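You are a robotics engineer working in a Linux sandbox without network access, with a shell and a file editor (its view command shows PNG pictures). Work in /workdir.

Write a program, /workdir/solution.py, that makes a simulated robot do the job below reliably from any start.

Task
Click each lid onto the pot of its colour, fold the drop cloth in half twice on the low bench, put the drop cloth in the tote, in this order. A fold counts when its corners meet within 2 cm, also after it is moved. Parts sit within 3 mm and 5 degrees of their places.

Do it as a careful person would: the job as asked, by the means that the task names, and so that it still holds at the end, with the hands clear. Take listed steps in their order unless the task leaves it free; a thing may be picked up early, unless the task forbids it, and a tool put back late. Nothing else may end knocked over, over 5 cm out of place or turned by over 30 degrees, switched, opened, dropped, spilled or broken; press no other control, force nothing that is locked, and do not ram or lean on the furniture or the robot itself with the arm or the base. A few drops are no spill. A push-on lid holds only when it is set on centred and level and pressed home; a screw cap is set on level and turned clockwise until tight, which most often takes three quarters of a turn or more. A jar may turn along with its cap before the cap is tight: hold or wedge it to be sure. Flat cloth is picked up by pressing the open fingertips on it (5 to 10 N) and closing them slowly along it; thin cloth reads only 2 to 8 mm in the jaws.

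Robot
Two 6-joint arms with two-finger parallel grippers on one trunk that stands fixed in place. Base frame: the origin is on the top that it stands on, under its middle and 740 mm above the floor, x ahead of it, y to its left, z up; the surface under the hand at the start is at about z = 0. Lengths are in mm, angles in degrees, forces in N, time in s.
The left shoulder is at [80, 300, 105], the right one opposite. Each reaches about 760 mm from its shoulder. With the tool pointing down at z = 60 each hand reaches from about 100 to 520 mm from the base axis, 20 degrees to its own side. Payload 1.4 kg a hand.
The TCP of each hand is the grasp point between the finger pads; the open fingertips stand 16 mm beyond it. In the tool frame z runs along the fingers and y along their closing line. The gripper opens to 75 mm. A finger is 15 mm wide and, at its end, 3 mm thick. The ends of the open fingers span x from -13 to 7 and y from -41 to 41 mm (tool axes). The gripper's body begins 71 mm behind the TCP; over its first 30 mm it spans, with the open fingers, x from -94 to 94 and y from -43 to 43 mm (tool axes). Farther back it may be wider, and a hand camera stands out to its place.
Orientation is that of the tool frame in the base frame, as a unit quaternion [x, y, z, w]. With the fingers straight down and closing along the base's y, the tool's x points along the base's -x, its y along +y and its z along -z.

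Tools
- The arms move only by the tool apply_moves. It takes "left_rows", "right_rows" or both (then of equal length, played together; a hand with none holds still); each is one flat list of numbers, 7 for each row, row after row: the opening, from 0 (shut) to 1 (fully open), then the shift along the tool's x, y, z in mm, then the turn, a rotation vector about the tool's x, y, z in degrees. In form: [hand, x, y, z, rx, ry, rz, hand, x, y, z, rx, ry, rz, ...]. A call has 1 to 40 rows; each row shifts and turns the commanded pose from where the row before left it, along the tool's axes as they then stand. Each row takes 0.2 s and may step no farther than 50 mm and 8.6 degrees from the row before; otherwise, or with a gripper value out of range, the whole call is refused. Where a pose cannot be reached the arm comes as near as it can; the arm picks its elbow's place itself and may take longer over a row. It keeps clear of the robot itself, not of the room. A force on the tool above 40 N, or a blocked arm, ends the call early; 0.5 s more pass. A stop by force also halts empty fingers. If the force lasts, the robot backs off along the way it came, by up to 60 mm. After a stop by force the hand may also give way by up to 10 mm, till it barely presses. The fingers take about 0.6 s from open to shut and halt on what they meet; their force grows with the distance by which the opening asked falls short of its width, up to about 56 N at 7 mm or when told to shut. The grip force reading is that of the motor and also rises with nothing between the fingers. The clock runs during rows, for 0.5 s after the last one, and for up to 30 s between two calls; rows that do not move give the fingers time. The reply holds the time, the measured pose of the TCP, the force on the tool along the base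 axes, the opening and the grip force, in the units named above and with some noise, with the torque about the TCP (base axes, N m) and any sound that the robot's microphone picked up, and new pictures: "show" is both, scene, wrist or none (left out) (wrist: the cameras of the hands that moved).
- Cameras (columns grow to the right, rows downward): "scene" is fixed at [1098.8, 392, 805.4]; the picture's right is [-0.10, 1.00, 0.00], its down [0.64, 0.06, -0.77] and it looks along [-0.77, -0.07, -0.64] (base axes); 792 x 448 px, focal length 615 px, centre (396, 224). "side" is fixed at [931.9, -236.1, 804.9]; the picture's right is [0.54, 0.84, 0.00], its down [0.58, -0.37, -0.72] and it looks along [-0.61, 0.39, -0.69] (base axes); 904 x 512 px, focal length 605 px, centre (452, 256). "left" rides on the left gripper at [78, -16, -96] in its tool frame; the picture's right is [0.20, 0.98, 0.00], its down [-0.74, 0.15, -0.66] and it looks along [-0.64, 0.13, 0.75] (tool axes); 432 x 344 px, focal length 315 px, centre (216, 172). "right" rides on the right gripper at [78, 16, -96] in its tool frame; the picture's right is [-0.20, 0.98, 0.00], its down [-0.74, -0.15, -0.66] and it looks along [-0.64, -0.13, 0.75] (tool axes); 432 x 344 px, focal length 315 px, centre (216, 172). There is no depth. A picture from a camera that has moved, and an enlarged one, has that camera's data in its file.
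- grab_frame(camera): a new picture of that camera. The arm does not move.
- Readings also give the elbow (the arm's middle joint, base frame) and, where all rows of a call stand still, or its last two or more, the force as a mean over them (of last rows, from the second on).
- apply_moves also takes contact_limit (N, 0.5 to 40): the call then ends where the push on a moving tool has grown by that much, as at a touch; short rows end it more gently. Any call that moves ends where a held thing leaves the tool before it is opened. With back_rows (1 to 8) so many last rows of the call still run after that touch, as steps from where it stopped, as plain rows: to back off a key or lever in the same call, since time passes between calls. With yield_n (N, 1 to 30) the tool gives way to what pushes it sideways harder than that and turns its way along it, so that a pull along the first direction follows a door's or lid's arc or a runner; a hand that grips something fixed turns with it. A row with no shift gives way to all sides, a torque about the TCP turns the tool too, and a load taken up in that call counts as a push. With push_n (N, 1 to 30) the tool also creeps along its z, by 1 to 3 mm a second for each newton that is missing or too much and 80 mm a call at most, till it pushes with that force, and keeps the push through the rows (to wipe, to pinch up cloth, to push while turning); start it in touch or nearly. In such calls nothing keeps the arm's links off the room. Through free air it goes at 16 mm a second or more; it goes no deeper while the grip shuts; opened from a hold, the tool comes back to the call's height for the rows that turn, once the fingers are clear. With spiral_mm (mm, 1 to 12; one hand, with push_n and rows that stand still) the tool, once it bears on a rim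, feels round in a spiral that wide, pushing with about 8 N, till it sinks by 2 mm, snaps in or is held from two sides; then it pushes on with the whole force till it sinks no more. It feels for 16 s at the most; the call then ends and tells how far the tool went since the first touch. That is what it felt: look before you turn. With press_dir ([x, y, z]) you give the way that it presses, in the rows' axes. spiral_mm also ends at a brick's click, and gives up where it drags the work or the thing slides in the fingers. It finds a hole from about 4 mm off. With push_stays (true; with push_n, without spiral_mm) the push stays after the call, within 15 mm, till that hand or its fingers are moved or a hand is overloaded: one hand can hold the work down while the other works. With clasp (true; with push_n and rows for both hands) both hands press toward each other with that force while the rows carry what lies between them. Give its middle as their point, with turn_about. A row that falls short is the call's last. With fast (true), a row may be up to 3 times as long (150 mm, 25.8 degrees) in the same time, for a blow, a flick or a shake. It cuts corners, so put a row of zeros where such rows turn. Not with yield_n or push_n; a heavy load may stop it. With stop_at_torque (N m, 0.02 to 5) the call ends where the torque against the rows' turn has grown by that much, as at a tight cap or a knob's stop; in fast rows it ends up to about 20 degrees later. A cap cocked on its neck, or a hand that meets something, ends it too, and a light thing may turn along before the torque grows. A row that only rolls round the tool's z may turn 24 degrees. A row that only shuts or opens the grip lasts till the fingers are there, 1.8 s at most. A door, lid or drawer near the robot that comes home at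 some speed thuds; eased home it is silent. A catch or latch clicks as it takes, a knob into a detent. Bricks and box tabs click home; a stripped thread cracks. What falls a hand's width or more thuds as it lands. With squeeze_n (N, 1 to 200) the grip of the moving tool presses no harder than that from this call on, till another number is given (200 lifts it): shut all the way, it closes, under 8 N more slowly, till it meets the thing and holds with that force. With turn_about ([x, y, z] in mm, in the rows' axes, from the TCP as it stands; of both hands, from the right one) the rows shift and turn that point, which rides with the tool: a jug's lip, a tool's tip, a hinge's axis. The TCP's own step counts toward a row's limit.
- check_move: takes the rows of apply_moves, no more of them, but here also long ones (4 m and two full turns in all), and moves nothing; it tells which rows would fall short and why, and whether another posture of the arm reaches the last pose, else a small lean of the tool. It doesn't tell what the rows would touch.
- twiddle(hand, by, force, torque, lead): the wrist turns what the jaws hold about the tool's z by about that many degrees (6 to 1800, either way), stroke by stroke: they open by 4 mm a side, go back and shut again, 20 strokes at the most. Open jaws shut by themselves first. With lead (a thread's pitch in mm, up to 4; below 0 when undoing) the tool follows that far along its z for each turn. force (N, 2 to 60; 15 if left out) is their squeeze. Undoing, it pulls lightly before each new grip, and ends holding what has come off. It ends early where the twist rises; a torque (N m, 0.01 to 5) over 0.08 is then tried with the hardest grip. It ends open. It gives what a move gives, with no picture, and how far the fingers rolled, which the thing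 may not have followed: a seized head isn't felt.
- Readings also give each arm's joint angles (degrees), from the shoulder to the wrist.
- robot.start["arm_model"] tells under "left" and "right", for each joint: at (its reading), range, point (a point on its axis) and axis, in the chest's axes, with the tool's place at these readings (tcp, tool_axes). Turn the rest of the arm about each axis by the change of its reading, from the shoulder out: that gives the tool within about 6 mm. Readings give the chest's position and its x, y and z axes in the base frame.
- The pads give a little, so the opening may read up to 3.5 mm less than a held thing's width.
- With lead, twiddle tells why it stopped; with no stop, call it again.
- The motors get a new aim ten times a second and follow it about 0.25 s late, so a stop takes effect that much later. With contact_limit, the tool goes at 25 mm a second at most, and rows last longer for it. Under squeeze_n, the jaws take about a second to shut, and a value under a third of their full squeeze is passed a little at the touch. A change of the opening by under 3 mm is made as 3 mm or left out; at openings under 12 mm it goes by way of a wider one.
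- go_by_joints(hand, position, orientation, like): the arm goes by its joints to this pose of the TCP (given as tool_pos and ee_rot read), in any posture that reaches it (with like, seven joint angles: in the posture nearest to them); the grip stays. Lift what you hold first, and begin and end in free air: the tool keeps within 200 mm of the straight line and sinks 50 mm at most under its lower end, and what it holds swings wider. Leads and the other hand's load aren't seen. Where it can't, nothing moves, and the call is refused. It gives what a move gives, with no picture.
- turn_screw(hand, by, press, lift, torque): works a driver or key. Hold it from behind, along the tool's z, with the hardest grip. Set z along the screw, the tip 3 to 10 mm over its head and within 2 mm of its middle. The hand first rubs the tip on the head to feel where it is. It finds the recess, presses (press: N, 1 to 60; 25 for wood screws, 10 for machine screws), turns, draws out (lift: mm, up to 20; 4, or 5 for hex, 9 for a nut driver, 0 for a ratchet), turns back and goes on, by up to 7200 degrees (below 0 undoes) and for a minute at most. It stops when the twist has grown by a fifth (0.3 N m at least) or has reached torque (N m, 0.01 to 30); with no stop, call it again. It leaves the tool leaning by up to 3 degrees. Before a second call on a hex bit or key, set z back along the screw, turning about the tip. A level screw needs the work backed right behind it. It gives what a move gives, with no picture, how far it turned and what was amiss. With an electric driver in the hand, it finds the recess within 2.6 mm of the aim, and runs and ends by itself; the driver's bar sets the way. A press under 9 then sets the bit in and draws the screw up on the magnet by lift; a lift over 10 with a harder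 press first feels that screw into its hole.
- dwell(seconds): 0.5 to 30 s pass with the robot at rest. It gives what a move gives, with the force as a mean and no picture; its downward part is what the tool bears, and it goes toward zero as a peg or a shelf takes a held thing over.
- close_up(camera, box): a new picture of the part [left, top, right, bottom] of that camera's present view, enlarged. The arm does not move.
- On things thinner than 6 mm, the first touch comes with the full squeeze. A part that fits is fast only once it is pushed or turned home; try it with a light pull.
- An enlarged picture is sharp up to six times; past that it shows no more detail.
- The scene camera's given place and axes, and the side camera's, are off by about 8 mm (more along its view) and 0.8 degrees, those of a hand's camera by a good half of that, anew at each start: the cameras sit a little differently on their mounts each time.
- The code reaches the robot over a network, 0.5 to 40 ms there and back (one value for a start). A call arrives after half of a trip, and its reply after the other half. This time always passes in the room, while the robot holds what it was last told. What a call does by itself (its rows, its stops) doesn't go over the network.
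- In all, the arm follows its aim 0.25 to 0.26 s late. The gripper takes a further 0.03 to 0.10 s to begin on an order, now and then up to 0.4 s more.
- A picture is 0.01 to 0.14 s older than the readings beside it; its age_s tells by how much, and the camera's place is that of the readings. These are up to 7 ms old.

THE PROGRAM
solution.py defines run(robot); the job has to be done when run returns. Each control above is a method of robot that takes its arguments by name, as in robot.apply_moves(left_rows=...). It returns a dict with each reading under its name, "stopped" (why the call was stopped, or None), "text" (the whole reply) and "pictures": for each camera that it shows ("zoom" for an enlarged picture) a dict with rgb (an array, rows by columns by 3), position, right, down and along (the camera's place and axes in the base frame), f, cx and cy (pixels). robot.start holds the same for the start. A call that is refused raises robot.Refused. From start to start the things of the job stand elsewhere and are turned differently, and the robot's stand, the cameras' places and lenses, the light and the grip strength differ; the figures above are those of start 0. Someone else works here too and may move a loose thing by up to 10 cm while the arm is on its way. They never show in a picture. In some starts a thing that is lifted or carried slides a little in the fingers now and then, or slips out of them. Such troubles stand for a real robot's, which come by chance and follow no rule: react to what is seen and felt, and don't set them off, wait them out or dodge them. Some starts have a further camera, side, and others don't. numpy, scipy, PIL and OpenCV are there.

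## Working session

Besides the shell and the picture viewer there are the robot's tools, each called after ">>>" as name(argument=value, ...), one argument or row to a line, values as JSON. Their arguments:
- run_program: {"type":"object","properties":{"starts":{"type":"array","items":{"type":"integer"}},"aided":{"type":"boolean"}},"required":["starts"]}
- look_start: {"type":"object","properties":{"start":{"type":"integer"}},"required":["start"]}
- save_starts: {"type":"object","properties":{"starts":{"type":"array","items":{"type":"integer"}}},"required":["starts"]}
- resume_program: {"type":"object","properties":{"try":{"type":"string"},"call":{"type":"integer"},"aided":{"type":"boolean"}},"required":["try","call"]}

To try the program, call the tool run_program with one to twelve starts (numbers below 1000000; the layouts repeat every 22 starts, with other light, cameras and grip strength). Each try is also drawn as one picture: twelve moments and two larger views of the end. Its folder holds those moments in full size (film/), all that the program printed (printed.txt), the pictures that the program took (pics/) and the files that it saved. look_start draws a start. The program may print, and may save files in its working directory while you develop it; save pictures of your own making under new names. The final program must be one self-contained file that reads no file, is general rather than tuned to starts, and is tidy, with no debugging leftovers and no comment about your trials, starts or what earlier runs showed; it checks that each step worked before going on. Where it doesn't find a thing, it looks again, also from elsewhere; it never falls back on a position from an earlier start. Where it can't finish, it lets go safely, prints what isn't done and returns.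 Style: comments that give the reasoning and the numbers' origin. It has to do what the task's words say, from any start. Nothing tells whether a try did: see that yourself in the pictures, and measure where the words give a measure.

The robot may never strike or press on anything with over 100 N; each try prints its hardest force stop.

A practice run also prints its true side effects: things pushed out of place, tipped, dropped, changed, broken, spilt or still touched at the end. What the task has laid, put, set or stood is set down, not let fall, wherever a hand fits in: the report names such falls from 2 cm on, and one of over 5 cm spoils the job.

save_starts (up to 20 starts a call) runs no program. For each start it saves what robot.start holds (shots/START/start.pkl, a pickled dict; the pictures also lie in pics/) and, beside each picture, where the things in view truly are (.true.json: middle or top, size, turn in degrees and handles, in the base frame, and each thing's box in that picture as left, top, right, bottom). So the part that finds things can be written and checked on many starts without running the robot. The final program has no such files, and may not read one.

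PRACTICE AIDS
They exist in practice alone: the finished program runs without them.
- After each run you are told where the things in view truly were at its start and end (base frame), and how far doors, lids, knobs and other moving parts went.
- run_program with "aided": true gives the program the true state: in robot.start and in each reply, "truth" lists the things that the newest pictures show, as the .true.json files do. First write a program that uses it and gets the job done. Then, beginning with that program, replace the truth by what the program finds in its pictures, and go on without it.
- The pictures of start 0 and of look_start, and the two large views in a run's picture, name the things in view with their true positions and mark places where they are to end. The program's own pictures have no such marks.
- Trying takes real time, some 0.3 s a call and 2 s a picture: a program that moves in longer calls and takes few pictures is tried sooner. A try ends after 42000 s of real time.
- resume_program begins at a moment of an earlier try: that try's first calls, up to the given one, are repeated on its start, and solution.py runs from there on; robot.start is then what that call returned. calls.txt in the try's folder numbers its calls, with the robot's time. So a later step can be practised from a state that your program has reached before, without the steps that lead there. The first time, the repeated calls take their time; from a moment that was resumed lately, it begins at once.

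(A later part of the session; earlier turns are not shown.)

```bash
cd /workdir && cat src/i_fold.py
```

```text
# ----------------------------------------------------------------------------
# Folding: the cloth hangs by one edge, its lower half is dragged onto the bench,
# and the hands come back over it to the lower edge.
# ----------------------------------------------------------------------------

HALF_LONG = LENGTH / 2 - 4  # the bend takes up a little
# A hanging edge digs in and rolls under, unless it is dragged for about 100 mm while it barely
# bears on the bench. The hands' way for that: ahead of where the edge comes to lie, and up from
# where it just touches.
DRAG_WAY = ((-85, 8), (115, -52))
# For the second fold the hands lift the far side and so drag the near one toward them, to about
# this far from where the far side lay. There the far hand reaches it.
DRAGGED = 190.0


def fit_edge(charts, frame, width):
    """The frame near this one whose open edge and sides part cloth from wood best, or None."""
    ahead, across, skew = grid(np.arange(-100, 171, 5), np.arange(-70, 71, 5), np.arange(-32, 33, 2) * DEG)
    frames = Frames(frame(ahead, width / 2 + across), frame.yaw + skew, frame.side)
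    frames.origin = frames(0, -width / 2)
    if not charts:
        return None
    # 1 is cloth, -1 wood, 0 unseen.
    evidence = np.clip(sum(2 * chart.cloth - chart.seen for chart in charts), -1, 1)
    pairs = [((7, at), (-7, at)) for at in np.linspace(10, width - 10, 20)]
    pairs += [((at, side + way), (at, side - way)) for at in np.linspace(10, 100, 7)
              for side, way in ((0, 7), (width, -7))]
    fits = sum(np.maximum(np.minimum(charts[0].at(evidence, frames(*inner)),
                                     -charts[0].at(evidence, frames(*outer))), 0) for inner, outer in pairs)
    fits -= np.abs(across) / 60  # with no side in view, the cloth is where it was meant to be
    near = fits > fits.max() - 1
    note('fit', fits.max(), near.sum(), frames.origin[near].mean(0), frames.origin[near].std(0), frames.yaw[near].mean() / DEG)
    if fits.max() < 8:
        return None
    return Frames(frames.origin[near].mean(0), frames.yaw[near].mean(), frame.side)


class Folder(Spreader):
    # A frame's origin is the far hand's corner of an edge; the rest of the cloth lies ahead.

    def inward(self, arm, frame):
        """The bisector of the edge's corner on this arm's side."""
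        return frame.yaw + (1 if arm is self.far else -1) * frame.side * np.pi / 4

    def corner_of(self, arm, frame, width):
        return Corner(frame(0, width * (arm is self.near)), self.inward(arm, frame))

    def frame_of(self, corners):
        """The frame whose edge runs between these two corners, and that edge's length."""
        far, near, side = corners[self.far].place, corners[self.near].place, self.near.side
        return Frames(at_height(far, 0), heading(near - far) - side * np.pi / 2, side), norm(near - far)

    def side_of(self, frame):
        """The frame of the far side of the cloth that is folded once."""
        return Frames(frame(HALF_LONG), frame.yaw + frame.side * np.pi / 2, frame.side)

    def fence(self, arm, frame, span):
        """The way from this hand to the other one on an edge."""
        return frame(0, span if arm is self.far else -span) - frame(0)

    def strain_at_corner(self, arm, frames, width, pinch, **options):
        corner = self.corner_of(arm, frames, width)
        return self.strain_at_bench(arm, pinch.place(corner), corner.inward + pinch.yaw, spread=15,
                                    opening=pinch.opening, alone=True, **options)[0]

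    def strain_at_edge(self, frames):
        return sum(self.strain_at_corner(arm, frames, WIDTH, nip(1, frames.side), both_ways=True,
                                         fence=self.fence(arm, frames, SHORT)) for arm in self.arms)

    def strain_at_end(self, frames):
        """At the end of the second fold the far arm is stretched and its wrist wound up, and the
        near arm is cramped."""
        side = self.side_of(frames)
        far, near = ((side(DRAGGED - 17, across) - arm.base)[..., :2]
                     for arm, across in ((self.far, 17), (self.near, HALF_LONG - 17)))
        roll = np.abs(wrap(heading(far) - frames.yaw + frames.side * np.pi / 4)) / DEG
        return (shortfall(-norm(far), -600, -750) / 8 + shortfall(norm(near), 260, 195) / 8
                + shortfall(-roll, -100, -150) / 4)

    def strain_of_both_folds(self, frames):
        side = self.side_of(frames)
        return self.strain_at_edge(frames) + self.strain_at_end(frames) + sum(
            self.strain_at_corner(arm, side, HALF_LONG, nip(2, -side.side)) for arm in self.arms)

    def plan_fold(self):
        """The frame in which the cloth's lower edge is to lie."""
        def lying(f):
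            rooms = [np.min([self.room(f(ahead, across)) for across in np.linspace(0, WIDTH, 4)], 0)
                     for ahead in (DRAG_WAY[0][0], -10, LENGTH / 4, LENGTH / 2)]
            return ((shortfall(rooms[0], 30, -5) + sum(shortfall(room, 50, 25) for room in rooms[1:])) / 5
                    + self.strain_at_end(f))

        def holding(f):
            return sum(self.strain_aloft(arm, f(ahead, across, up))
                       for arm, across in ((self.far, 22), (self.near, WIDTH - 22))
                       for ahead, up in ((DRAG_WAY[0][0], LONG - 20), (0.54 * LONG, 0.45 * LONG)))

        def folding(f):
            return sum(self.strain_of_both_folds(Frames(f(ahead), f.yaw, f.side))
                       for ahead in (-10, 15)) / 2 - self.strain_at_end(f)

        return cheapest(self.frames(np.arange(-45, 46, 5), 10), lying, holding, folding)

    def carry_edge(self, frame, width, span, stops, sags=(0, 0), **options):
        """Takes the held edge through these places (ahead, up); each hand lower by its sag."""
        ways = {arm: [frame(ahead, (width + side * span) / 2, up - sag) for ahead, up in stops]
                for arm, side, sag in zip((self.far, self.near), (-1, 1), sags)}
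        self.carry(ways, **options)

    def look_back(self, arm, frame, width):
        """The hand turns about its fingertips till its camera sees the lower edge."""
        yaw, lean, swing = grid(np.arange(60, 151, 10), np.arange(-30, 46, 10), np.arange(-45, 46, 10))
        inward = np.sign(self.inward(arm, frame) - frame.yaw)
        tools = tool_axes(frame.yaw + inward * yaw * DEG, lean * DEG, swing * DEG)
        q, mount = arm.for_tip(arm.tip, tools), self.mounts[arm]
        edge = frame(*grid(np.array([-40, 20, 80]), np.linspace(-30, width + 30, 9)))
        seen = (edge - arm.tip) @ tools @ mount.tool.T + mount.tcp + mount.tool @ TIP
        # The shut fingers hide a wedge below their tips.
        across, down = np.moveaxis(mount.pixel(seen) - mount.pixel(mount.tcp + mount.tool @ TIP), -1, 0)
        share = (mount.shows(seen, 8) & (np.abs(across) > 0.6 * down + 15)).mean(1)
        cost = (30 * (1 - share) + yaw / 30 + np.hypot(lean, swing) / 20
                + shortfall(arm.room_in_joints(q) / DEG, 12, 5)
                + shortfall(self.gap_between(arm, q), 40, 20) / 4)
        best = cost.argmin()
        note('look back', arm.name, cost[best], share[best], yaw[best], lean[best], swing[best])
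        if np.isfinite(cost[best]) and share[best] > 0.15:
            _, axes = pose_line(arm.pose, (arm.pose[0], tools[best]))
            path = arm.for_tip(arm.tip, axes)
            self.follow({arm: path if arm.room_in_joints(path).min() > 0 else joint_line(arm.q, q[best])})
            return self.hand_shot(arm)
        return None

    def lay_lower_half(self, frame, width, span, hang, sags, wishes):
        """Gives the frame in which the lower edge has come to lie, if it shows."""
        (back, high), (ahead, low) = DRAG_WAY
        self.carry_edge(frame, width, span, [(back, hang + 30)], sags, wishes=wishes, speed=180,
                        rest=2, ease=GENTLY)
        see(self, 'hang')
        self.carry_edge(frame, width, span, [(back + 3, hang + high), (ahead, hang + low),
                                             (0.55 * hang, 0.5 * hang)], sags, speed=130)
        shots = [self.look_back(arm, frame, width) for arm in (self.far, self.near)]
        charts = [self.chart(shot, frame(50, width / 2), width / 2 + 130, 2.5) for shot in shots if shot]
        see(self, 'half')
        return fit_edge(charts, frame, width)

    def left_behind(self, arm, corner):
        """Raises a pinch, inward so that it draws at nothing, and looks whether a lower layer
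        still lies there."""
        inward = along(corner.inward)
        self.carry({arm: [arm.tip + 30 * UP + 45 * inward]}, speed=80)
        chart = self.chart(self.hand_shot(arm), corner.place, 70, 1.0)
        offsets, eye = chart.places - corner.place, chart.shot.place
        wedge = offsets @ inward > np.abs(offsets @ np.cross(UP, inward)) - 8
        # The held tips stick out of the jaws by up to 25 mm. Lines of sight beyond that are clear.
        passing = chart.places + (eye - chart.places) * arm.tip[2] / eye[2]
        wedge &= (passing - arm.tip) @ inward < -28
        note('behind', chart.cloth[wedge].sum(), 'of', chart.seen[wedge].sum())
        return chart.cloth[wedge].sum() > 100

    def take_stack(self, arm, corner, pinch, layered=False, **options):
        """Pinches all the layers at a corner that lies about there. Gives the corner as seen."""
        for _ in range(5):
            tool, chart = self.approach(arm, corner, pinch, **options)
            seen = chart.stack(corner, 40)
            if not seen:
                self.set_jaws({arm: JAW})
                shot = self.look_at(arm, corner.place, corner.inward, self.drapes(50))
                corner = shot and self.chart(shot, corner.place, 170).stack(corner, 105) or corner
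            elif norm(seen.place - corner.place) > 25:
                corner = seen
            elif self.close_on(arm, seen, pinch, tool):
                if not (layered and self.left_behind(arm, seen)):
                    return seen
                self.set_down_on({arm: seen})
                corner = seen
        raise Trouble("a corner of the cloth is not to be had")

    def find_lower_corners(self, frame, width, span):
        """The hands creep back toward the lower edge till their cameras have its corners."""
        found = {}
        for ahead, up in ((60, 38), (35, 25), (15, 25)):
            self.carry_edge(frame, width, span, [(ahead, up)], speed=80)
            for arm in self.arms:
                expected = self.corner_of(arm, frame, width)
                chart = self.chart(self.hand_shot(arm), expected.place, 90, 0.75)
                corners = [c for c in chart.corners(expected.place, 55, expected.inward, 24 * DEG)
                           if c.square and c.flat]
                note('lower', arm.name, expected.place, corners)
                if corners:
                    found[arm] = corners[0]
            if len(found) == 2:
                break
        return found

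    def span_of(self, width):
        """The hands' distance when they hold an edge of this width."""
        return width - sum(arm.hold.inset[0] for arm in self.arms)

    def double_over(self, frame, width, strain, both_ways=False):
        """Brings the held edge over the lower one. Gives that one's corners, if they lie flat
        and where the strain of what follows is low."""
        arms, span, hang = (self.far, self.near), self.span_of(width), LONG - 11
        wishes = {arm: self.plan_touch(arm, frame(25, (width + side * span) / 2),
                                       self.inward(arm, frame) + arm.hold.yaw, alone=True, both_ways=both_ways,
                                       fence=self.fence(arm, frame, span))
                  for arm, side in zip(arms, (-1, 1))}
        aimed, lower, least = frame, {}, strain(frame)[0]
        sags = np.zeros(2)  # how much lower each hand must go
        for attempt in range(7):
            if self.near.tip[2] < 300:
                self.carry_edge(aimed, width, span - 15, [(60, 120), (130, 0.75 * hang), (20, hang + 30)],
                                wishes=wishes, speed=180)
            laid = self.lay_lower_half(aimed, width, span, hang, sags, wishes)
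            if not laid:
                continue
            if max(norm(laid(0, at) - frame(0, at)) for at in (0, width)) < 50 + 10 * attempt:
                # Held cloth hangs straight down, so the hands must stay lower than they are
                # ahead, or the bend rolls too far.
                self.carry_edge(laid, width, span, [(0.5 * hang, 0.43 * hang), (0.3 * hang, 0.22 * hang)],
                                speed=130)
                lower = self.find_lower_corners(laid, width, span)
                if len(lower) == 2:
                    laid = self.frame_of(lower)[0]
                    note('strain', strain(laid)[0], 'planned', least)
                    if strain(laid)[0] < least + 10 * (1 + attempt):
                        return lower
            # A side that hangs short touches late, and so lands too far ahead.
            ahead, across = np.transpose([frame.measure(laid(0, at)) - [0, at] for at in (0, width)])
            note('laid', ahead, across, 'sags', sags)
            # It lands 2 mm farther back for each mm of sag, and a tilt swings it sideways.
            change = np.clip(sags + 0.45 * ahead, -45, 85) - sags
            sags = sags + change
            aimed = Frames(aimed(0, -across.mean() - 1.5 * (change[0] - change[1])), frame.yaw, frame.side)
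        # A hold that is twisted after all folds its side of the cloth over.
        for arm in arms:
            arm.hold.fit &= arm in lower
        return None

    def change_ends(self, lower):
        """The hands put their worn holds down and nip the lower corners. Gives their distance."""
        frame, width = self.frame_of(lower)
        self.carry_edge(frame, width, self.span_of(width), [(130, 80), (145, 30)], speed=130)
        self.let_go(self.arms)
        see(self, 'put')
        taken = {arm: self.take_stack(arm, lower[arm], nip(1, frame.side), spread=15, both_ways=True,
                                      fence=self.fence(arm, frame, width - 20))
                 for arm in (self.far, self.near)}
        for arm in self.arms:
            arm.hold.neat = arm.hold.fit = True
        see(self, 'nipped')
        return self.frame_of(taken)[1]

    def set_down_on(self, lower):
        """Lets the held corners go onto these."""
        tips = {arm: c.place + turn(2, c.inward) @ arm.hold.inset + 7 * UP for arm, c in lower.items()}
        self.carry({arm: [tip + 6 * UP, tip + 2 * UP] for arm, tip in tips.items()}, speed=50, rest=1)
        for arm, tip in tips.items():
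            self.settle(arm, tip, 2, 3)
            note('placed', arm.name, arm.tip - tip, 'yaw off', wrap(yaw_of(arm.pose[1]) - lower[arm].inward - arm.hold.yaw) / DEG, 'inset', arm.hold.inset, 'lower', lower[arm])
        see(self, 'placed')
        self.let_go(list(lower), 45)

    def pat(self, corners):
        """A pinch leaves its corner curled up. The hands stroke it outward and down."""
        def move(speed, *stops):
            self.carry({arm: [c.place + inset * along(c.inward) + up * UP for inset, up in stops]
                        for arm, c in corners.items()}, speed=speed, rest=1)

        self.set_jaws({arm: 14 for arm in corners}, 2)
        move(90, (46, 40), (44, 19))
        move(40, (20, 10), (14, 3))
        for arm in corners:
            rest = arm.aim
            self.bear(arm, -6 * UP, rest)
            note('pat', arm.name, (arm.tip - corners[arm].place) @ turn(2, corners[arm].inward), self.reply[arm.name + '_force'])
            self.bear(arm, 0 * UP, rest, 2)
        move(90, (12, 20), (12, 45))
        self.set_jaws({arm: 45 for arm in corners})

    def fold_once(self):
        """Gives the two pairs of open corners."""
        frame = self.plan_fold()
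        for _ in range(3):
            self.take_short_edge()
            save(self, 'short')
            lower = self.double_over(frame, WIDTH, self.strain_at_edge, both_ways=True)
            if lower:
                width = self.change_ends(lower)
                save(self, 'nipped', width=width, frame=frame)
                lower = self.double_over(frame, width, self.strain_of_both_folds)
            if lower:
                break
        else:
            raise Trouble("the cloth's lower edge does not lie flat")
        self.set_down_on(lower)
        see(self, 'folded')
        self.pat(lower)
        see(self, 'patted')
        for arm in self.arms:
            keep(self, self.hand_shot(arm), 'patted')
        self.carry({arm: [at_height(arm.tip, 110)] for arm in self.arms})
        save(self, 'once', lower=lower)
        return lower

    # -- the second fold ------------------------------------------------------

    def upright(self, arm, tip, yaw, last, beside=None, fence=None):
        """The posture for the fingertips at this place and about this yaw that tilts the hand
        least, and keeps off the other arm's posture or behind a fence."""
        off, tilt, way = grid(np.arange(-45, 46, 15), np.arange(0, 61, 6), np.arange(0, 360, 20))
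        tools = (from_rotvec(np.cross(along(way * DEG), UP) * tilt[:, None] * DEG)
                 @ tool_axes(yaw + off * DEG))
        # Out of reach, the hand stays short of the place.
        for short in (0, 15, 30, 45, 60):
            q = arm.for_tip(tip - short * unit(at_height(tip - arm.base, 0)), tools)
            cost = (np.abs(off) / 5 + tilt / 8 + shortfall(arm.room_in_joints(q) / DEG, 14, 5) / 2
                    + np.nan_to_num(norm(q - last)) / (30 * DEG))
            if fence is not None:
                cost += shortfall(norm(fence) - self.bulge(arm, tools, fence, 10), 90, 40) / 8
            good = np.isfinite(cost)
            q, cost = q[good], cost[good]
            if good.any():
                cost += shortfall(self.clearance(arm, q, 30, touch=30), 20, 5) / 3
                if beside is not None:
                    cost += shortfall(self.gap_between(arm, q, beside), 35, 5) / 3
            if np.isfinite(cost).any():
                return q[cost.argmin()]
        raise Trouble(f"the {arm.name} hand finds no room over the cloth")

    def turn_over(self, side, stops, speed=100):
        """Takes the held side through its stops: the far and the near hand's places, and how much
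        of the turn is done. A nip stays untwisted if its hand makes a quarter turn on the way."""
        far, near = self.far, self.near
        postures = {arm: [arm.q] for arm in (far, near)}
        for far_tip, near_tip, turned in stops:
            yaws = {arm: self.inward(arm, side) + 2 * turned * (side.yaw - self.inward(arm, side))
                    - side.side * np.pi / 2 for arm in postures}
            postures[far].append(self.upright(far, far_tip, yaws[far], postures[far][-1],
                                              fence=near_tip - far_tip))
            postures[near].append(self.upright(near, near_tip, yaws[near], postures[near][-1],
                                               beside=postures[far][-1]))
        paths = {arm: through(postures[arm], 10) for arm in postures}
        note('turn', stops[-1], 'gap', self.gap_between(far, paths[far], paths[near]).min(), [np.arccos(-a.forward(paths[a][9::10])[1][:, 2, 2]) / DEG for a in paths])
        if not self.follow(paths, speed, rest=1):
            raise Trouble(f"the cloth was not carried through: {self.stop}")

    def turn_side(self, side, width, stops):
        """The same for stops ahead of the side, up and turned, with a little slack."""
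        self.turn_over(side, [(side(ahead, 23, up), side(ahead, width - 23, up), turned)
                              for ahead, up, turned in stops])

    def take_side(self, side):
        """Nips the far side's two corners: the open ones first, since the other pinch draws at
        the cloth and could part them."""
        far, near, pinch = self.far, self.near, nip(2, -side.side)
        self.among(self.drapes(50), lambda: self.park(side(0, HALF_LONG)[None], [far]))
        corners = {arm: self.corner_of(arm, side, HALF_LONG) for arm in self.arms}
        corners[near] = self.take_stack(near, corners[near], pinch, layered=True, spread=15)
        place = pinch.place(corners[far])
        tool = self.plan_touch(far, place, corners[far].inward + pinch.yaw, spread=15,
                               opening=pinch.opening, alone=True)
        aside = self.upright(near, near.tip, yaw_of(near.pose[1]), near.q,
                             beside=far.for_tip(place + 20 * UP, tool))
        self.follow({near: joint_line(near.q, aside)}, 80)
        corners[far] = self.take_stack(far, corners[far], pinch, spread=15)
        return corners

    def find_stacks(self, side, width):
        """The hands creep on till their cameras have the lower side's corners."""
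        edge, found = Frames(side(DRAGGED), side.yaw + np.pi, -side.side), {}
        for back, up, turned in ((100, 62, 0.85), (70, 38, 1), (50, 28, 1)):
            self.turn_side(Frames(edge.origin, side.yaw, side.side), width, [(-back, up, turned)])
            for arm in self.arms:
                expected = self.corner_of(arm, edge, width)
                seen = self.chart(self.hand_shot(arm), expected.place, 110, 1.0).stack(expected, 45)
                if seen:
                    found[arm] = seen
            if found:
                edge.origin = edge.origin + np.mean([
                    corner.place - self.corner_of(arm, edge, width).place for arm, corner in found.items()], 0)
            see(self, 'creep')
        return {arm: found.get(arm) or self.corner_of(arm, edge, width) for arm in self.arms}

    def fold_again(self, lower):
        far, near = self.far, self.near
        frame, length = self.frame_of(lower)
        corners = self.take_side(self.side_of(frame))
        side, width = self.frame_of(corners)
        see(self, 'side %d' % width)
        self.turn_side(side, width, [(35, 45, 0), (0, 110, 0.1), (-30, length - 160, 0.25)])
        see(self, 'dragged')
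        self.turn_side(side, width, [(DRAGGED - 150, 115, 0.55)])
        return self.end_fold(side, width)

    def end_fold(self, side, width):
        far, near = self.far, self.near
        lower = self.find_stacks(side, width)
        tips = {arm: c.place + arm.hold.inset[0] * along(c.inward) + 11 * UP for arm, c in lower.items()}
        # The open corners matter most, so the far hand gives way if the side is too short. It
        # also stays 10 mm back: a top half that overhangs would keep the fingers off the lower.
        apart = tips[far] - 10 * along(side.yaw) - tips[near]
        tips[far] = tips[near] + unit(apart) * min(norm(apart), width - 30)
        self.turn_over(side, [(tips[far] + 3 * UP, tips[near] + 3 * UP, 1)], 50)
        for arm, tip in tips.items():
            self.settle(arm, tip, 2, 3)
            note('placed', arm.name, arm.tip - tip, 'yaw off', wrap(yaw_of(arm.pose[1]) - lower[arm].inward) / DEG, 'level', np.arcsin(arm.pose[1][2, 1]) / DEG)
        see(self, 'placed')
        self.lift_off(self.arms)
        for arm in self.arms:
            keep(self, self.hand_shot(arm), 'folded')
        see(self, 'folded')
        self.pat({near: lower[near]})
        see(self, 'patted')
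        keep(self, self.hand_shot(near), 'patted')
        save(self, 'twice', lower=lower)
        return lower

    def lift_off(self, arms):
        """Opens the jaws just enough for the cloth to drop out, and draws the hands straight up."""
        self.set_jaws({arm: 20 for arm in arms}, 2)
        for arm in arms:
            arm.hold = None
            arm.wish = arm.pose[1]
        self.carry({arm: [arm.tip + 45 * UP] for arm in arms}, speed=80)
        self.set_jaws({arm: 45 for arm in arms})
```

```bash
cd /workdir && cat src/j_stow.py src/z_run.py; cat cl.sh full.sh mk.sh build.py; ls exp dev
```

```text
# ----------------------------------------------------------------------------
# Stowing: only one arm reaches into the tote. Hung from one hand the layers would fan out,
# so the hand drags the cloth over the rim, where friction keeps them together.
# ----------------------------------------------------------------------------

# The fingertips' ways in the tote's axes: along its length, toward its far wall, and up. They are
# low, or the side corners would hang and tuck under. The last legs swing the cloth round, till its
# long side lies along the tote's. Led by the fold's end, the open corners run 150 mm to the side
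# and must still cross the near wall; led by the centre, they trail and need a wider swing.
WAY_BY_FOLD_END = ((-5, -150, 80), (3, -80, 72), (18, 0, 55), (55, 62, 35), (118, 78, 25))
WAY_BY_CENTRE = ((-45, -145, 82), (-45, -60, 74), (-25, 66, 52), (45, 80, 36), (118, 80, 26))
HITCH = 180.0  # dragged by a corner, the cloth turns like a trailer of this length


class Stower(Folder):
    def plan_drag(self, arm, stops, trail):
        """Postures for these stops. The hand turns along with the cloth, which at first trails
        at this heading."""
        tail, tip, postures = arm.tip + HITCH * along(trail), arm.tip, [arm.q]
        for stop in stops:
            for tip in np.linspace(tip, stop, 10):
                tail = tip + HITCH * unit(at_height(tail - tip, 0))
            postures.append(self.upright(arm, stop, heading(tail - tip) + arm.hold.yaw, postures[-1]))
        return postures

    def cloth_on_rim(self):
        """How long a part of the tote's rim shows its colour to no fixed camera."""
        tote, middle = self.tote, Tote.HALF - Tote.WALL / 2
        turning = np.array([(1, 1), (-1, 1), (-1, -1), (1, -1), (1, 1)]) * middle
        rim = tote.place + np.c_[through(turning, 25), np.full(100, Tote.HEIGHT)] @ tote.axes.T
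        seen, blue = np.zeros((2, 100), bool)
        for shot in self.fixed_shots(box_corners(tote.place + 30 * UP, [220, 200, 30])):
            keep(self, shot, 'rim')
            near = rim[:, None] + np.vstack([4 * RING[::12], 9 * RING[::12], -8 * UP])
            seen |= shot.sees(rim)
            blue |= shot.sees(rim) & (shot.sample(shot.scores["blue"], near).max(1) > 0.4)
        note('rim', seen.sum(), np.flatnonzero(seen & ~blue))
        return (seen & ~blue).mean() * 4 * middle.sum()

    def draw_in(self, lower):
        """Presses on the cloth and slides it along its diagonal toward the robot."""
        arm, (frame, width) = self.near, self.frame_of(lower)
        way = unit(frame(-WIDTH / 2, width) - frame(0))
        place = frame(-WIDTH / 2, width) - 75 * way
        tool = self.plan_touch(arm, place, heading(place - arm.base), opening=40)
        self.set_jaws({arm: 40})
        self.among(self.drapes(35), lambda: self.travel(arm, arm.for_tip(place + 42 * UP, tool)))
        # The arm gives 3 mm to the newton, so this presses with about 6 N and lags by 25 mm.
        stops = place + np.array([[0], [120], [100]]) * way + np.array([[-12], [-12], [60]]) * UP
        for stop in stops:
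            self.straight(arm, stop - tool @ TIP, tool, speed=60, rest=1)
            note('slide', arm.tip, self.reply[arm.name + '_force'])
        self.among(self.drapes(50), lambda: self.park(frame(0)[None], [arm]))
        return {arm: Corner(corner.place + 95 * way, corner.inward) for arm, corner in lower.items()}

    def plan_stow(self, lower):
        """Of the two closed corners, the one that points at the tote leads: a pinch there need
        not get every layer, since the folds join them. Gives it, its pinch and the hand's stops."""
        tote, (frame, width) = self.tote, self.frame_of(lower)
        if along(frame.yaw) @ (tote.place - frame(0)) > 0:
            corner, pinch, way = lower[self.far], scoop(26, np.pi), WAY_BY_FOLD_END
        else:
            corner = Corner(frame(-WIDTH / 2), self.inward(self.far, frame))
            pinch, way = scoop(20, np.pi), WAY_BY_CENTRE
        signs = np.sign([tote.axes[:, 0] @ (frame(0) - frame(0, width)),
                         tote.axes[:, 1] @ (tote.place - corner.place), 1])
        stops = at_height(tote.place, 0) + way * signs @ tote.axes.T
        # The first pull keeps within 60 degrees of the corner's own way, or it would fold it over.
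        off = np.clip(wrap(heading(stops[0] - corner.place) - corner.inward - np.pi), -60 * DEG, 60 * DEG)
        first = pinch.place(corner) - 50 * along(corner.inward + off)
        first[2] = np.clip(120 - self.room(first), 25, 85)
        return corner, pinch, [first, *stops]

    def stow(self, lower):
        """Whether the cloth has come to lie within the tote's walls."""
        self.look_for_tote()
        tote = self.tote
        arm = min(self.arms, key=lambda arm: norm(arm.base - tote.place))
        corner, pinch, stops = self.plan_stow(lower)
        # The corner may lie 20 mm farther out than it seems.
        if self.strain_at_bench(arm, pinch.place(corner) + 20 * unit(corner.place - arm.base),
                                corner.inward + np.pi, spread=20, alone=True)[0] > 25:
            corner, pinch, stops = self.plan_stow(self.draw_in(lower))
        corner = self.take_stack(arm, corner, pinch, layered=True, spread=20)
        see(self, 'scooped')
        postures = self.plan_drag(arm, stops, corner.inward)
        for k in range(1, len(postures)):
            path = through(postures[k - 1:k + 1], 12)
            note('clear', self.clearance(arm, path, touch=30).min())
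            if not self.follow({arm: path}, 90, rest=1):
                raise Trouble(f"the cloth was not carried through: {self.stop}")
            see(self, 'stow %d' % k)
        # Raising the hand draws the cloth's tail in.
        for up in (100, 130):
            if self.cloth_on_rim() > 25:
                high = self.upright(arm, at_height(arm.tip, up), yaw_of(arm.pose[1]), arm.q)
                self.follow({arm: through([arm.q, high, arm.q], 12)}, 90, rest=1)
                see(self, 'drawn')
        self.lift_off([arm])
        self.carry({arm: [at_height(arm.tip - 30 * unit(at_height(arm.tip - arm.base, 0)), 130)]})
        self.among(self.drapes(70), lambda: self.park(square_round(tote.place, 150, 100, 30), [arm]))
        see(self, 'stowed')
        return self.cloth_on_rim() <= 25


# ----------------------------------------------------------------------------
# The job
# ----------------------------------------------------------------------------

PATIENCE = 1700.0  # s on the robot's clock, after which the cloth gets no new attempt


def put_cloth_away(worker):
    """Gives what could not be done. After a setback the cloth is taken up as it lies."""
    for attempt in itertools.count(1):
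        try:
            if not any(arm.hold for arm in worker.arms):
                worker.look_for_tote()
            inside = worker.stow(worker.fold_again(worker.fold_once()))
            return [] if inside else ["the cloth hangs over the tote's rim"]
        except Trouble as trouble:
            note('TROUBLE', trouble)
            see(worker, 'trouble')
            worker.regroup()
            if worker.reply["clock"] > PATIENCE or attempt > 25:
                for arm in worker.arms:
                    if arm.hold:
                        worker.put_down(arm)
                return [f"the cloth is not folded and stowed: {trouble}"]


def run(robot):
    worker = Stower(robot)
    worker.survey()
    undone = worker.fit_lids()
    save(worker, 'lids')
    undone += put_cloth_away(worker)
    print("Not done: " + "; ".join(undone) if undone else "Done.")
cd /workdir; (sed -n '1,/^def run/p' src/z_run.py | sed '$d' | sed "s/^PATIENCE = [0-9.]*/PATIENCE = ${1:-800}/"; cat <<'E'
def main(robot):
    m = Stower(robot)
    m.survey()
    save(m, 'lids')
    print(put_cloth_away(m))
E
) | sh mk.sh
cd /workdir; sed 's/^def run(robot)/def main(robot)/' src/z_run.py | sh mk.sh
cd /workdir; cat exp/util.py - > exp/_x.py; python3 build.py exp/_x.py
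import sys,glob,re
src=''.join(open(f).read() for f in sorted(glob.glob('/workdir/src/[a-y]_*.py')))
open('/workdir/dev/lib.py','w').write(src+'\ndef note(*a): print(*a)\ndef keep(*a): pass\ndef see(*a): pass\ndef save(*a,**k): pass\n')
if len(sys.argv)>1:
    open('/workdir/solution.py','w').write(src+'\n\n'+open('/workdir/dev/devtools.py').read()+'\n\n'+open(sys.argv[1]).read())
else:
    src+=open(glob.glob('/workdir/src/z_*.py')[0]).read()
    open('/workdir/solution.py','w').write(re.sub(r'(?m)^ *(note|keep|see|save)\(.*\n','',src))
dev:
__pycache__
an1.py
an10.py
an11.py
an2.py
an3.py
an4.py
an5.py
an6.py
an7.py
an8.py
an9.py
at.py
cam.py
cd.pkl
cd.py
ch.py
cm.py
cn.py
cn_079_start16.pkl
cn_079_start2.pkl
crop.py
cs.pkl
cs.py
cv.py
d1.py
d2.py
d3.py
d4.py
d5.py
dbg.py
devtools.py
folds.pkl
gr.py
hc.py
kept.py
kin.py
ks.py
land.py
lay.py
layouts.pkl
lc.py
lib.py
lw.py
ly.py
mv.py
nt.sh
ov.sh
pics.py
pinches.py
pk.py
pl.py
pl10.py
pl11.py
pl2.py
pl3.py
pl4.py
pl5.py
pl6.py
pl7.py
pl8.py
pl9.py
pnp.pkl
pots0.py
pt.py
replay.py
rob.py
rp.py
sh1.py
st.py
t1.py
t2.py
tc.py
tr.py
two.py
v1.py
v2.py
v3.py
v4.py
v5.py
v6.py
zc.py
zf.py
zh.py
zl.py

exp:
_x.py
c0.py
c1.py
cross.py
e1.py
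e2.py
e3.py
e4.py
f1.py
f2.py
f3.py
lab_crease.py
lab_cross.py
lab_drag.py
lab_flip.py
lab_pinch.py
lab_stow.py
lab_sweep.py
lab_turn.py
lab_twist.py
lab_way.py
sol020.py
util.py
```

```bash
cd /workdir && cat dev/lc.py dev/st.py dev/devtools.py exp/util.py sub.py; ls runs | tail -30
```

```text
"""lc.py RUN: redo the lower-corner looks"""
from kept import *
from pl import state
from lib import *
import re
lib.note=lambda *a:None
for run in sys.argv[1].split(','):
    m=state(run,lib.Stower,'lids');S={s.call:s for s in shots(run) if s.hand and s.name.split(':')[0]==run.replace('_start','/')}
    fr=None
    for l in open('/workdir/runs/%s/notes.txt'%run):
        g=re.match(r'(\d+): fit \S+ \S+ \[.*\] \[.*\] (\S+)',l)
        if g: fr=float(g[2])*DEG
        g=re.match(r'(\d+): lower (\w+) \[(.*?)\] (.*)',l)
        if not g or int(g[1]) not in S: continue
        s=S[int(g[1])];a=getattr(m,g[2]);e=Corner(np.array(g[3].split(),float),m.inward(a,Frames(0,fr,m.near.side)))
        ch=Chart(s,at_height(e.place,0),90,m.room,.75)
        cs=ch.corners(e.place,55,e.inward,24*DEG)
        if any(c.flat and c.square for c in cs): 
            if g[4]=='[]': print(s.name,'now ok')
            continue
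        T=np.array(s.corners,float);j=np.argsort(norm(T-e.place)+3*T[:,2])[0]
        print(s.name,a.name[0],'true',j,T[j],'sees',s.sees(T[j][None])[0],'was ok' if g[4]!='[]' else '',[('%.0f'%norm(c.place-T[j]),int(c.angle/DEG),round(float(c.straight),1),(c.hems*100).round(1).tolist()) for c in cs])
"""st.py RUN [from to]: redo the stack fits of a run and draw them"""
from kept import *
from pl import state
from lib import *
import re
ims=[];last=[None]
lib.note=lambda *a:last.__setitem__(0,a)
for run in sys.argv[1].split(','):
    m=state(run,lib.Stower,'once');S={s.call:s for s in shots(run) if s.hand}
    for l in open('/workdir/runs/%s/notes.txt'%run):
        g=re.match(r'(\d+): stack (\S+) Corner\(\[(.*?)\] in (\S+) .*expected \[(.*?)\]',l)
        if not g or int(g[1]) not in S or len(sys.argv)>2 and not int(sys.argv[2])<=int(g[1])<=int(sys.argv[3]): continue
        s=S[int(g[1])];e=Corner(np.array(g[5].split(),float),float(g[4])*DEG);old=np.array(g[3].split(),float)
        ch=Chart(s,at_height(e.place,0),90,m.room,1.)
        c=ch.stack(e,45);fit,c=last[0][1:3]
        im=np.dstack([s.sample(s.rgb[...,k].astype(np.float32),ch.places) for k in range(3)])
        im[~ch.seen]*=[1,.5,.5];im[...,2]+=60*ch.cloth;im=np.clip(im,0,255).astype(np.uint8).copy()
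        px=lambda p:tuple(int(v) for v in (p[:2]-ch.places[0,0,:2])[::-1])
        cv2.circle(im,px(old),3,(255,255,0),1)
        for sd in (-1,1): cv2.line(im,px(c.place),px(c.place+30*c.edge(sd)[0]),(0,255,0) if fit>.5 else (255,0,0),1)
        ims.append(label(im,'%s %s>%.2f'%(s.name[4:],g[2][1:],fit)))
print(len(ims));sheet(ims[:72],9,'/workdir/view/a.png')
import pickle, time, traceback, sys, os
np.set_printoptions(precision=1, suppress=True, linewidth=170)
_take = Mover.take
def take(self, reply):
    _take(self, reply)
    extra = [l for l in reply['text'].split('\n') if not any(l.startswith(a) for a in ('clock', 'stops so far', 'left_', 'right_', 'chest', 'left joints', 'right joints', 'pics/', 'picture', 'Picture'))]
    if (extra or reply['stopped']) and not os.environ.get('QUIET'): note('   !', reply['clock'], reply['stopped'], [e[:150] for e in extra])
Mover.take = take
def slim(r):
    return dict(r, pictures={c: dict(p, rgb=int(p['rgb'].sum(dtype=np.int64))) for c, p in r.get('pictures', {}).items()})
class Recorder:
    def __init__(s, robot):
        s._r = robot; s.start = robot.start; s.Refused = robot.Refused; s.n = 0
        s._f = open('replies.pkl', 'wb'); pickle.dump(('start', {}, slim(robot.start)), s._f); s.truth = robot.start.get('truth')
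    def __getattr__(s, name):
        def call(**k):
            r = getattr(s._r, name)(**k); s.n += 1; CALLS[0] = s.n
            pickle.dump((name, k, slim(r)), s._f); s._f.flush()
            if r.get('truth'): s.truth = r['truth']
            return r
        return call
def run(robot):
    main(robot if type(robot).__name__ == 'Replay' else Recorder(robot))
LOG = []
def note(*a):
    line = ' '.join('%.2f' % x if isinstance(x, float) else str(x) for x in a)
    if os.environ.get('QUIET'): return
    if os.path.basename(os.getcwd()) == 'dev': print(line)
    else: open('notes.txt', 'a').write('%d: %s\n' % (CALLS[0], line))
CALLS = [0]
class _P(pickle.Pickler):
    def persistent_id(s, o):
        if isinstance(o, type) and globals().get(o.__name__) is o and o.__module__ == _P.__module__: return o.__name__
        if isinstance(o, Recorder): return 'robot'
def save(m, name='state', **more):
    m.__dict__.update(more); m.sightings = []
    for s in [*m.wide.values(), *m.mounts.values()]: s.__dict__.pop('scores', None); s.__dict__.pop('tints', None)
    _P(open(name + '.pkl', 'wb')).dump(m.__dict__); print('saved', name, 'after own call', CALLS[0])
def load(robot, run, kind, name='state'):
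    import glob
    class U(pickle.Unpickler):
        def persistent_load(s, n): return robot if n == 'robot' else globals()[n]
    d = U(open(glob.glob('/workdir/runs/%s*/%s.pkl' % (run, name))[0], 'rb')).load()
    m = kind.__new__(kind); m.__dict__.update(d)
    for u in m.cameras.values(): u.expected = u.value.copy(); u.give = u.give * 0.05
    return m
def cloth(m, text=''):
    t = [t for t in m.robot.truth if t['name'] == 'drop cloth']
    if not t: print(text, 'cloth not in view'); return None
    c = np.array(t[0]['own_corners']); print(text, 't=%.0f' % m.reply['clock'], c.astype(int).tolist(), 'sides', norm(c - np.roll(c, -1, 0)), 'open', t[0]['lies_open'], 'top', t[0]['top_z']); return c
def peek(m, text='', box=None):
    n = 'side' if 'side' in m.wide else 'scene'
    m.robot.grab_frame(camera=n); return cloth(m, text)
def keep(m, shot, tag=''):
    if os.path.basename(os.getcwd()) == 'dev' or not m.robot.truth: return
    t = [t for t in m.robot.truth if t['name'] == 'drop cloth']
    d = dict(rgb=shot.rgb, place=shot.place, axes=shot.axes, f=shot.f, centre=shot.centre, hidden=np.packbits(shot.hidden > 0), hand=isinstance(shot, HandShot), tag=tag, call=CALLS[0],
             corners=np.array(t[0]['own_corners']) if t else None, middle=t[0]['centre'] if t else None)
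    pickle.dump(d, open('kept.pkl', 'ab'))
def V(*a): return np.array(a,float)
def truth_corners(m): return np.array([t for t in m.robot.truth if t['name']=='drop cloth'][0]['own_corners'])
def see(m,text):
    if not m.robot.truth: return note('##',text,'t=%.0f'%m.reply['clock'])
    t=[]
    for s in m.fixed_shots():
        keep(m,s,text);t=[t for t in m.robot.truth if t['name']=='drop cloth'] or t
    if not t: note('##',text,'not in view');return
    c=np.array(t[0]['own_corners'])
    note('##',text,'t=%.0f'%m.reply['clock'],c.astype(int).tolist(),'sides',norm(c-np.roll(c,-1,0)).astype(int),[(a.name[0],int(norm(c-a.tip).argmin()),int(norm(c-a.tip).min()),a.opening,'F' if a.hold.fit else 'N' if a.hold.neat else 'r') for a in m.arms if a.hold])
def sub(path,old,new,count=1):
    path='/workdir/src/'+path if '/' not in path else path
    s=open(path).read(); assert old in s,(path,old); open(path,'w').write(s.replace(old,new,count))
def between(path,start,end,new):
    path='/workdir/src/'+path if '/' not in path else path
    s=open(path).read(); a=s.index(start); b=s.index(end,a) if end else len(s); open(path,'w').write(s[:a]+new+s[b:])
061_start4
062_start4
063_start4
064_start4
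065_start4
066_start4
067_start4
068_start4
069_start4
070_start4
071_start4
072_start4
073_start4
074_start4
075_start4
076_start4
077_start4
078_start4
079_start0
079_start16
079_start17
079_start2
079_start20
079_start8
080_start16
080_start4
080_start8
081_start4
082_start4
083_start4
```

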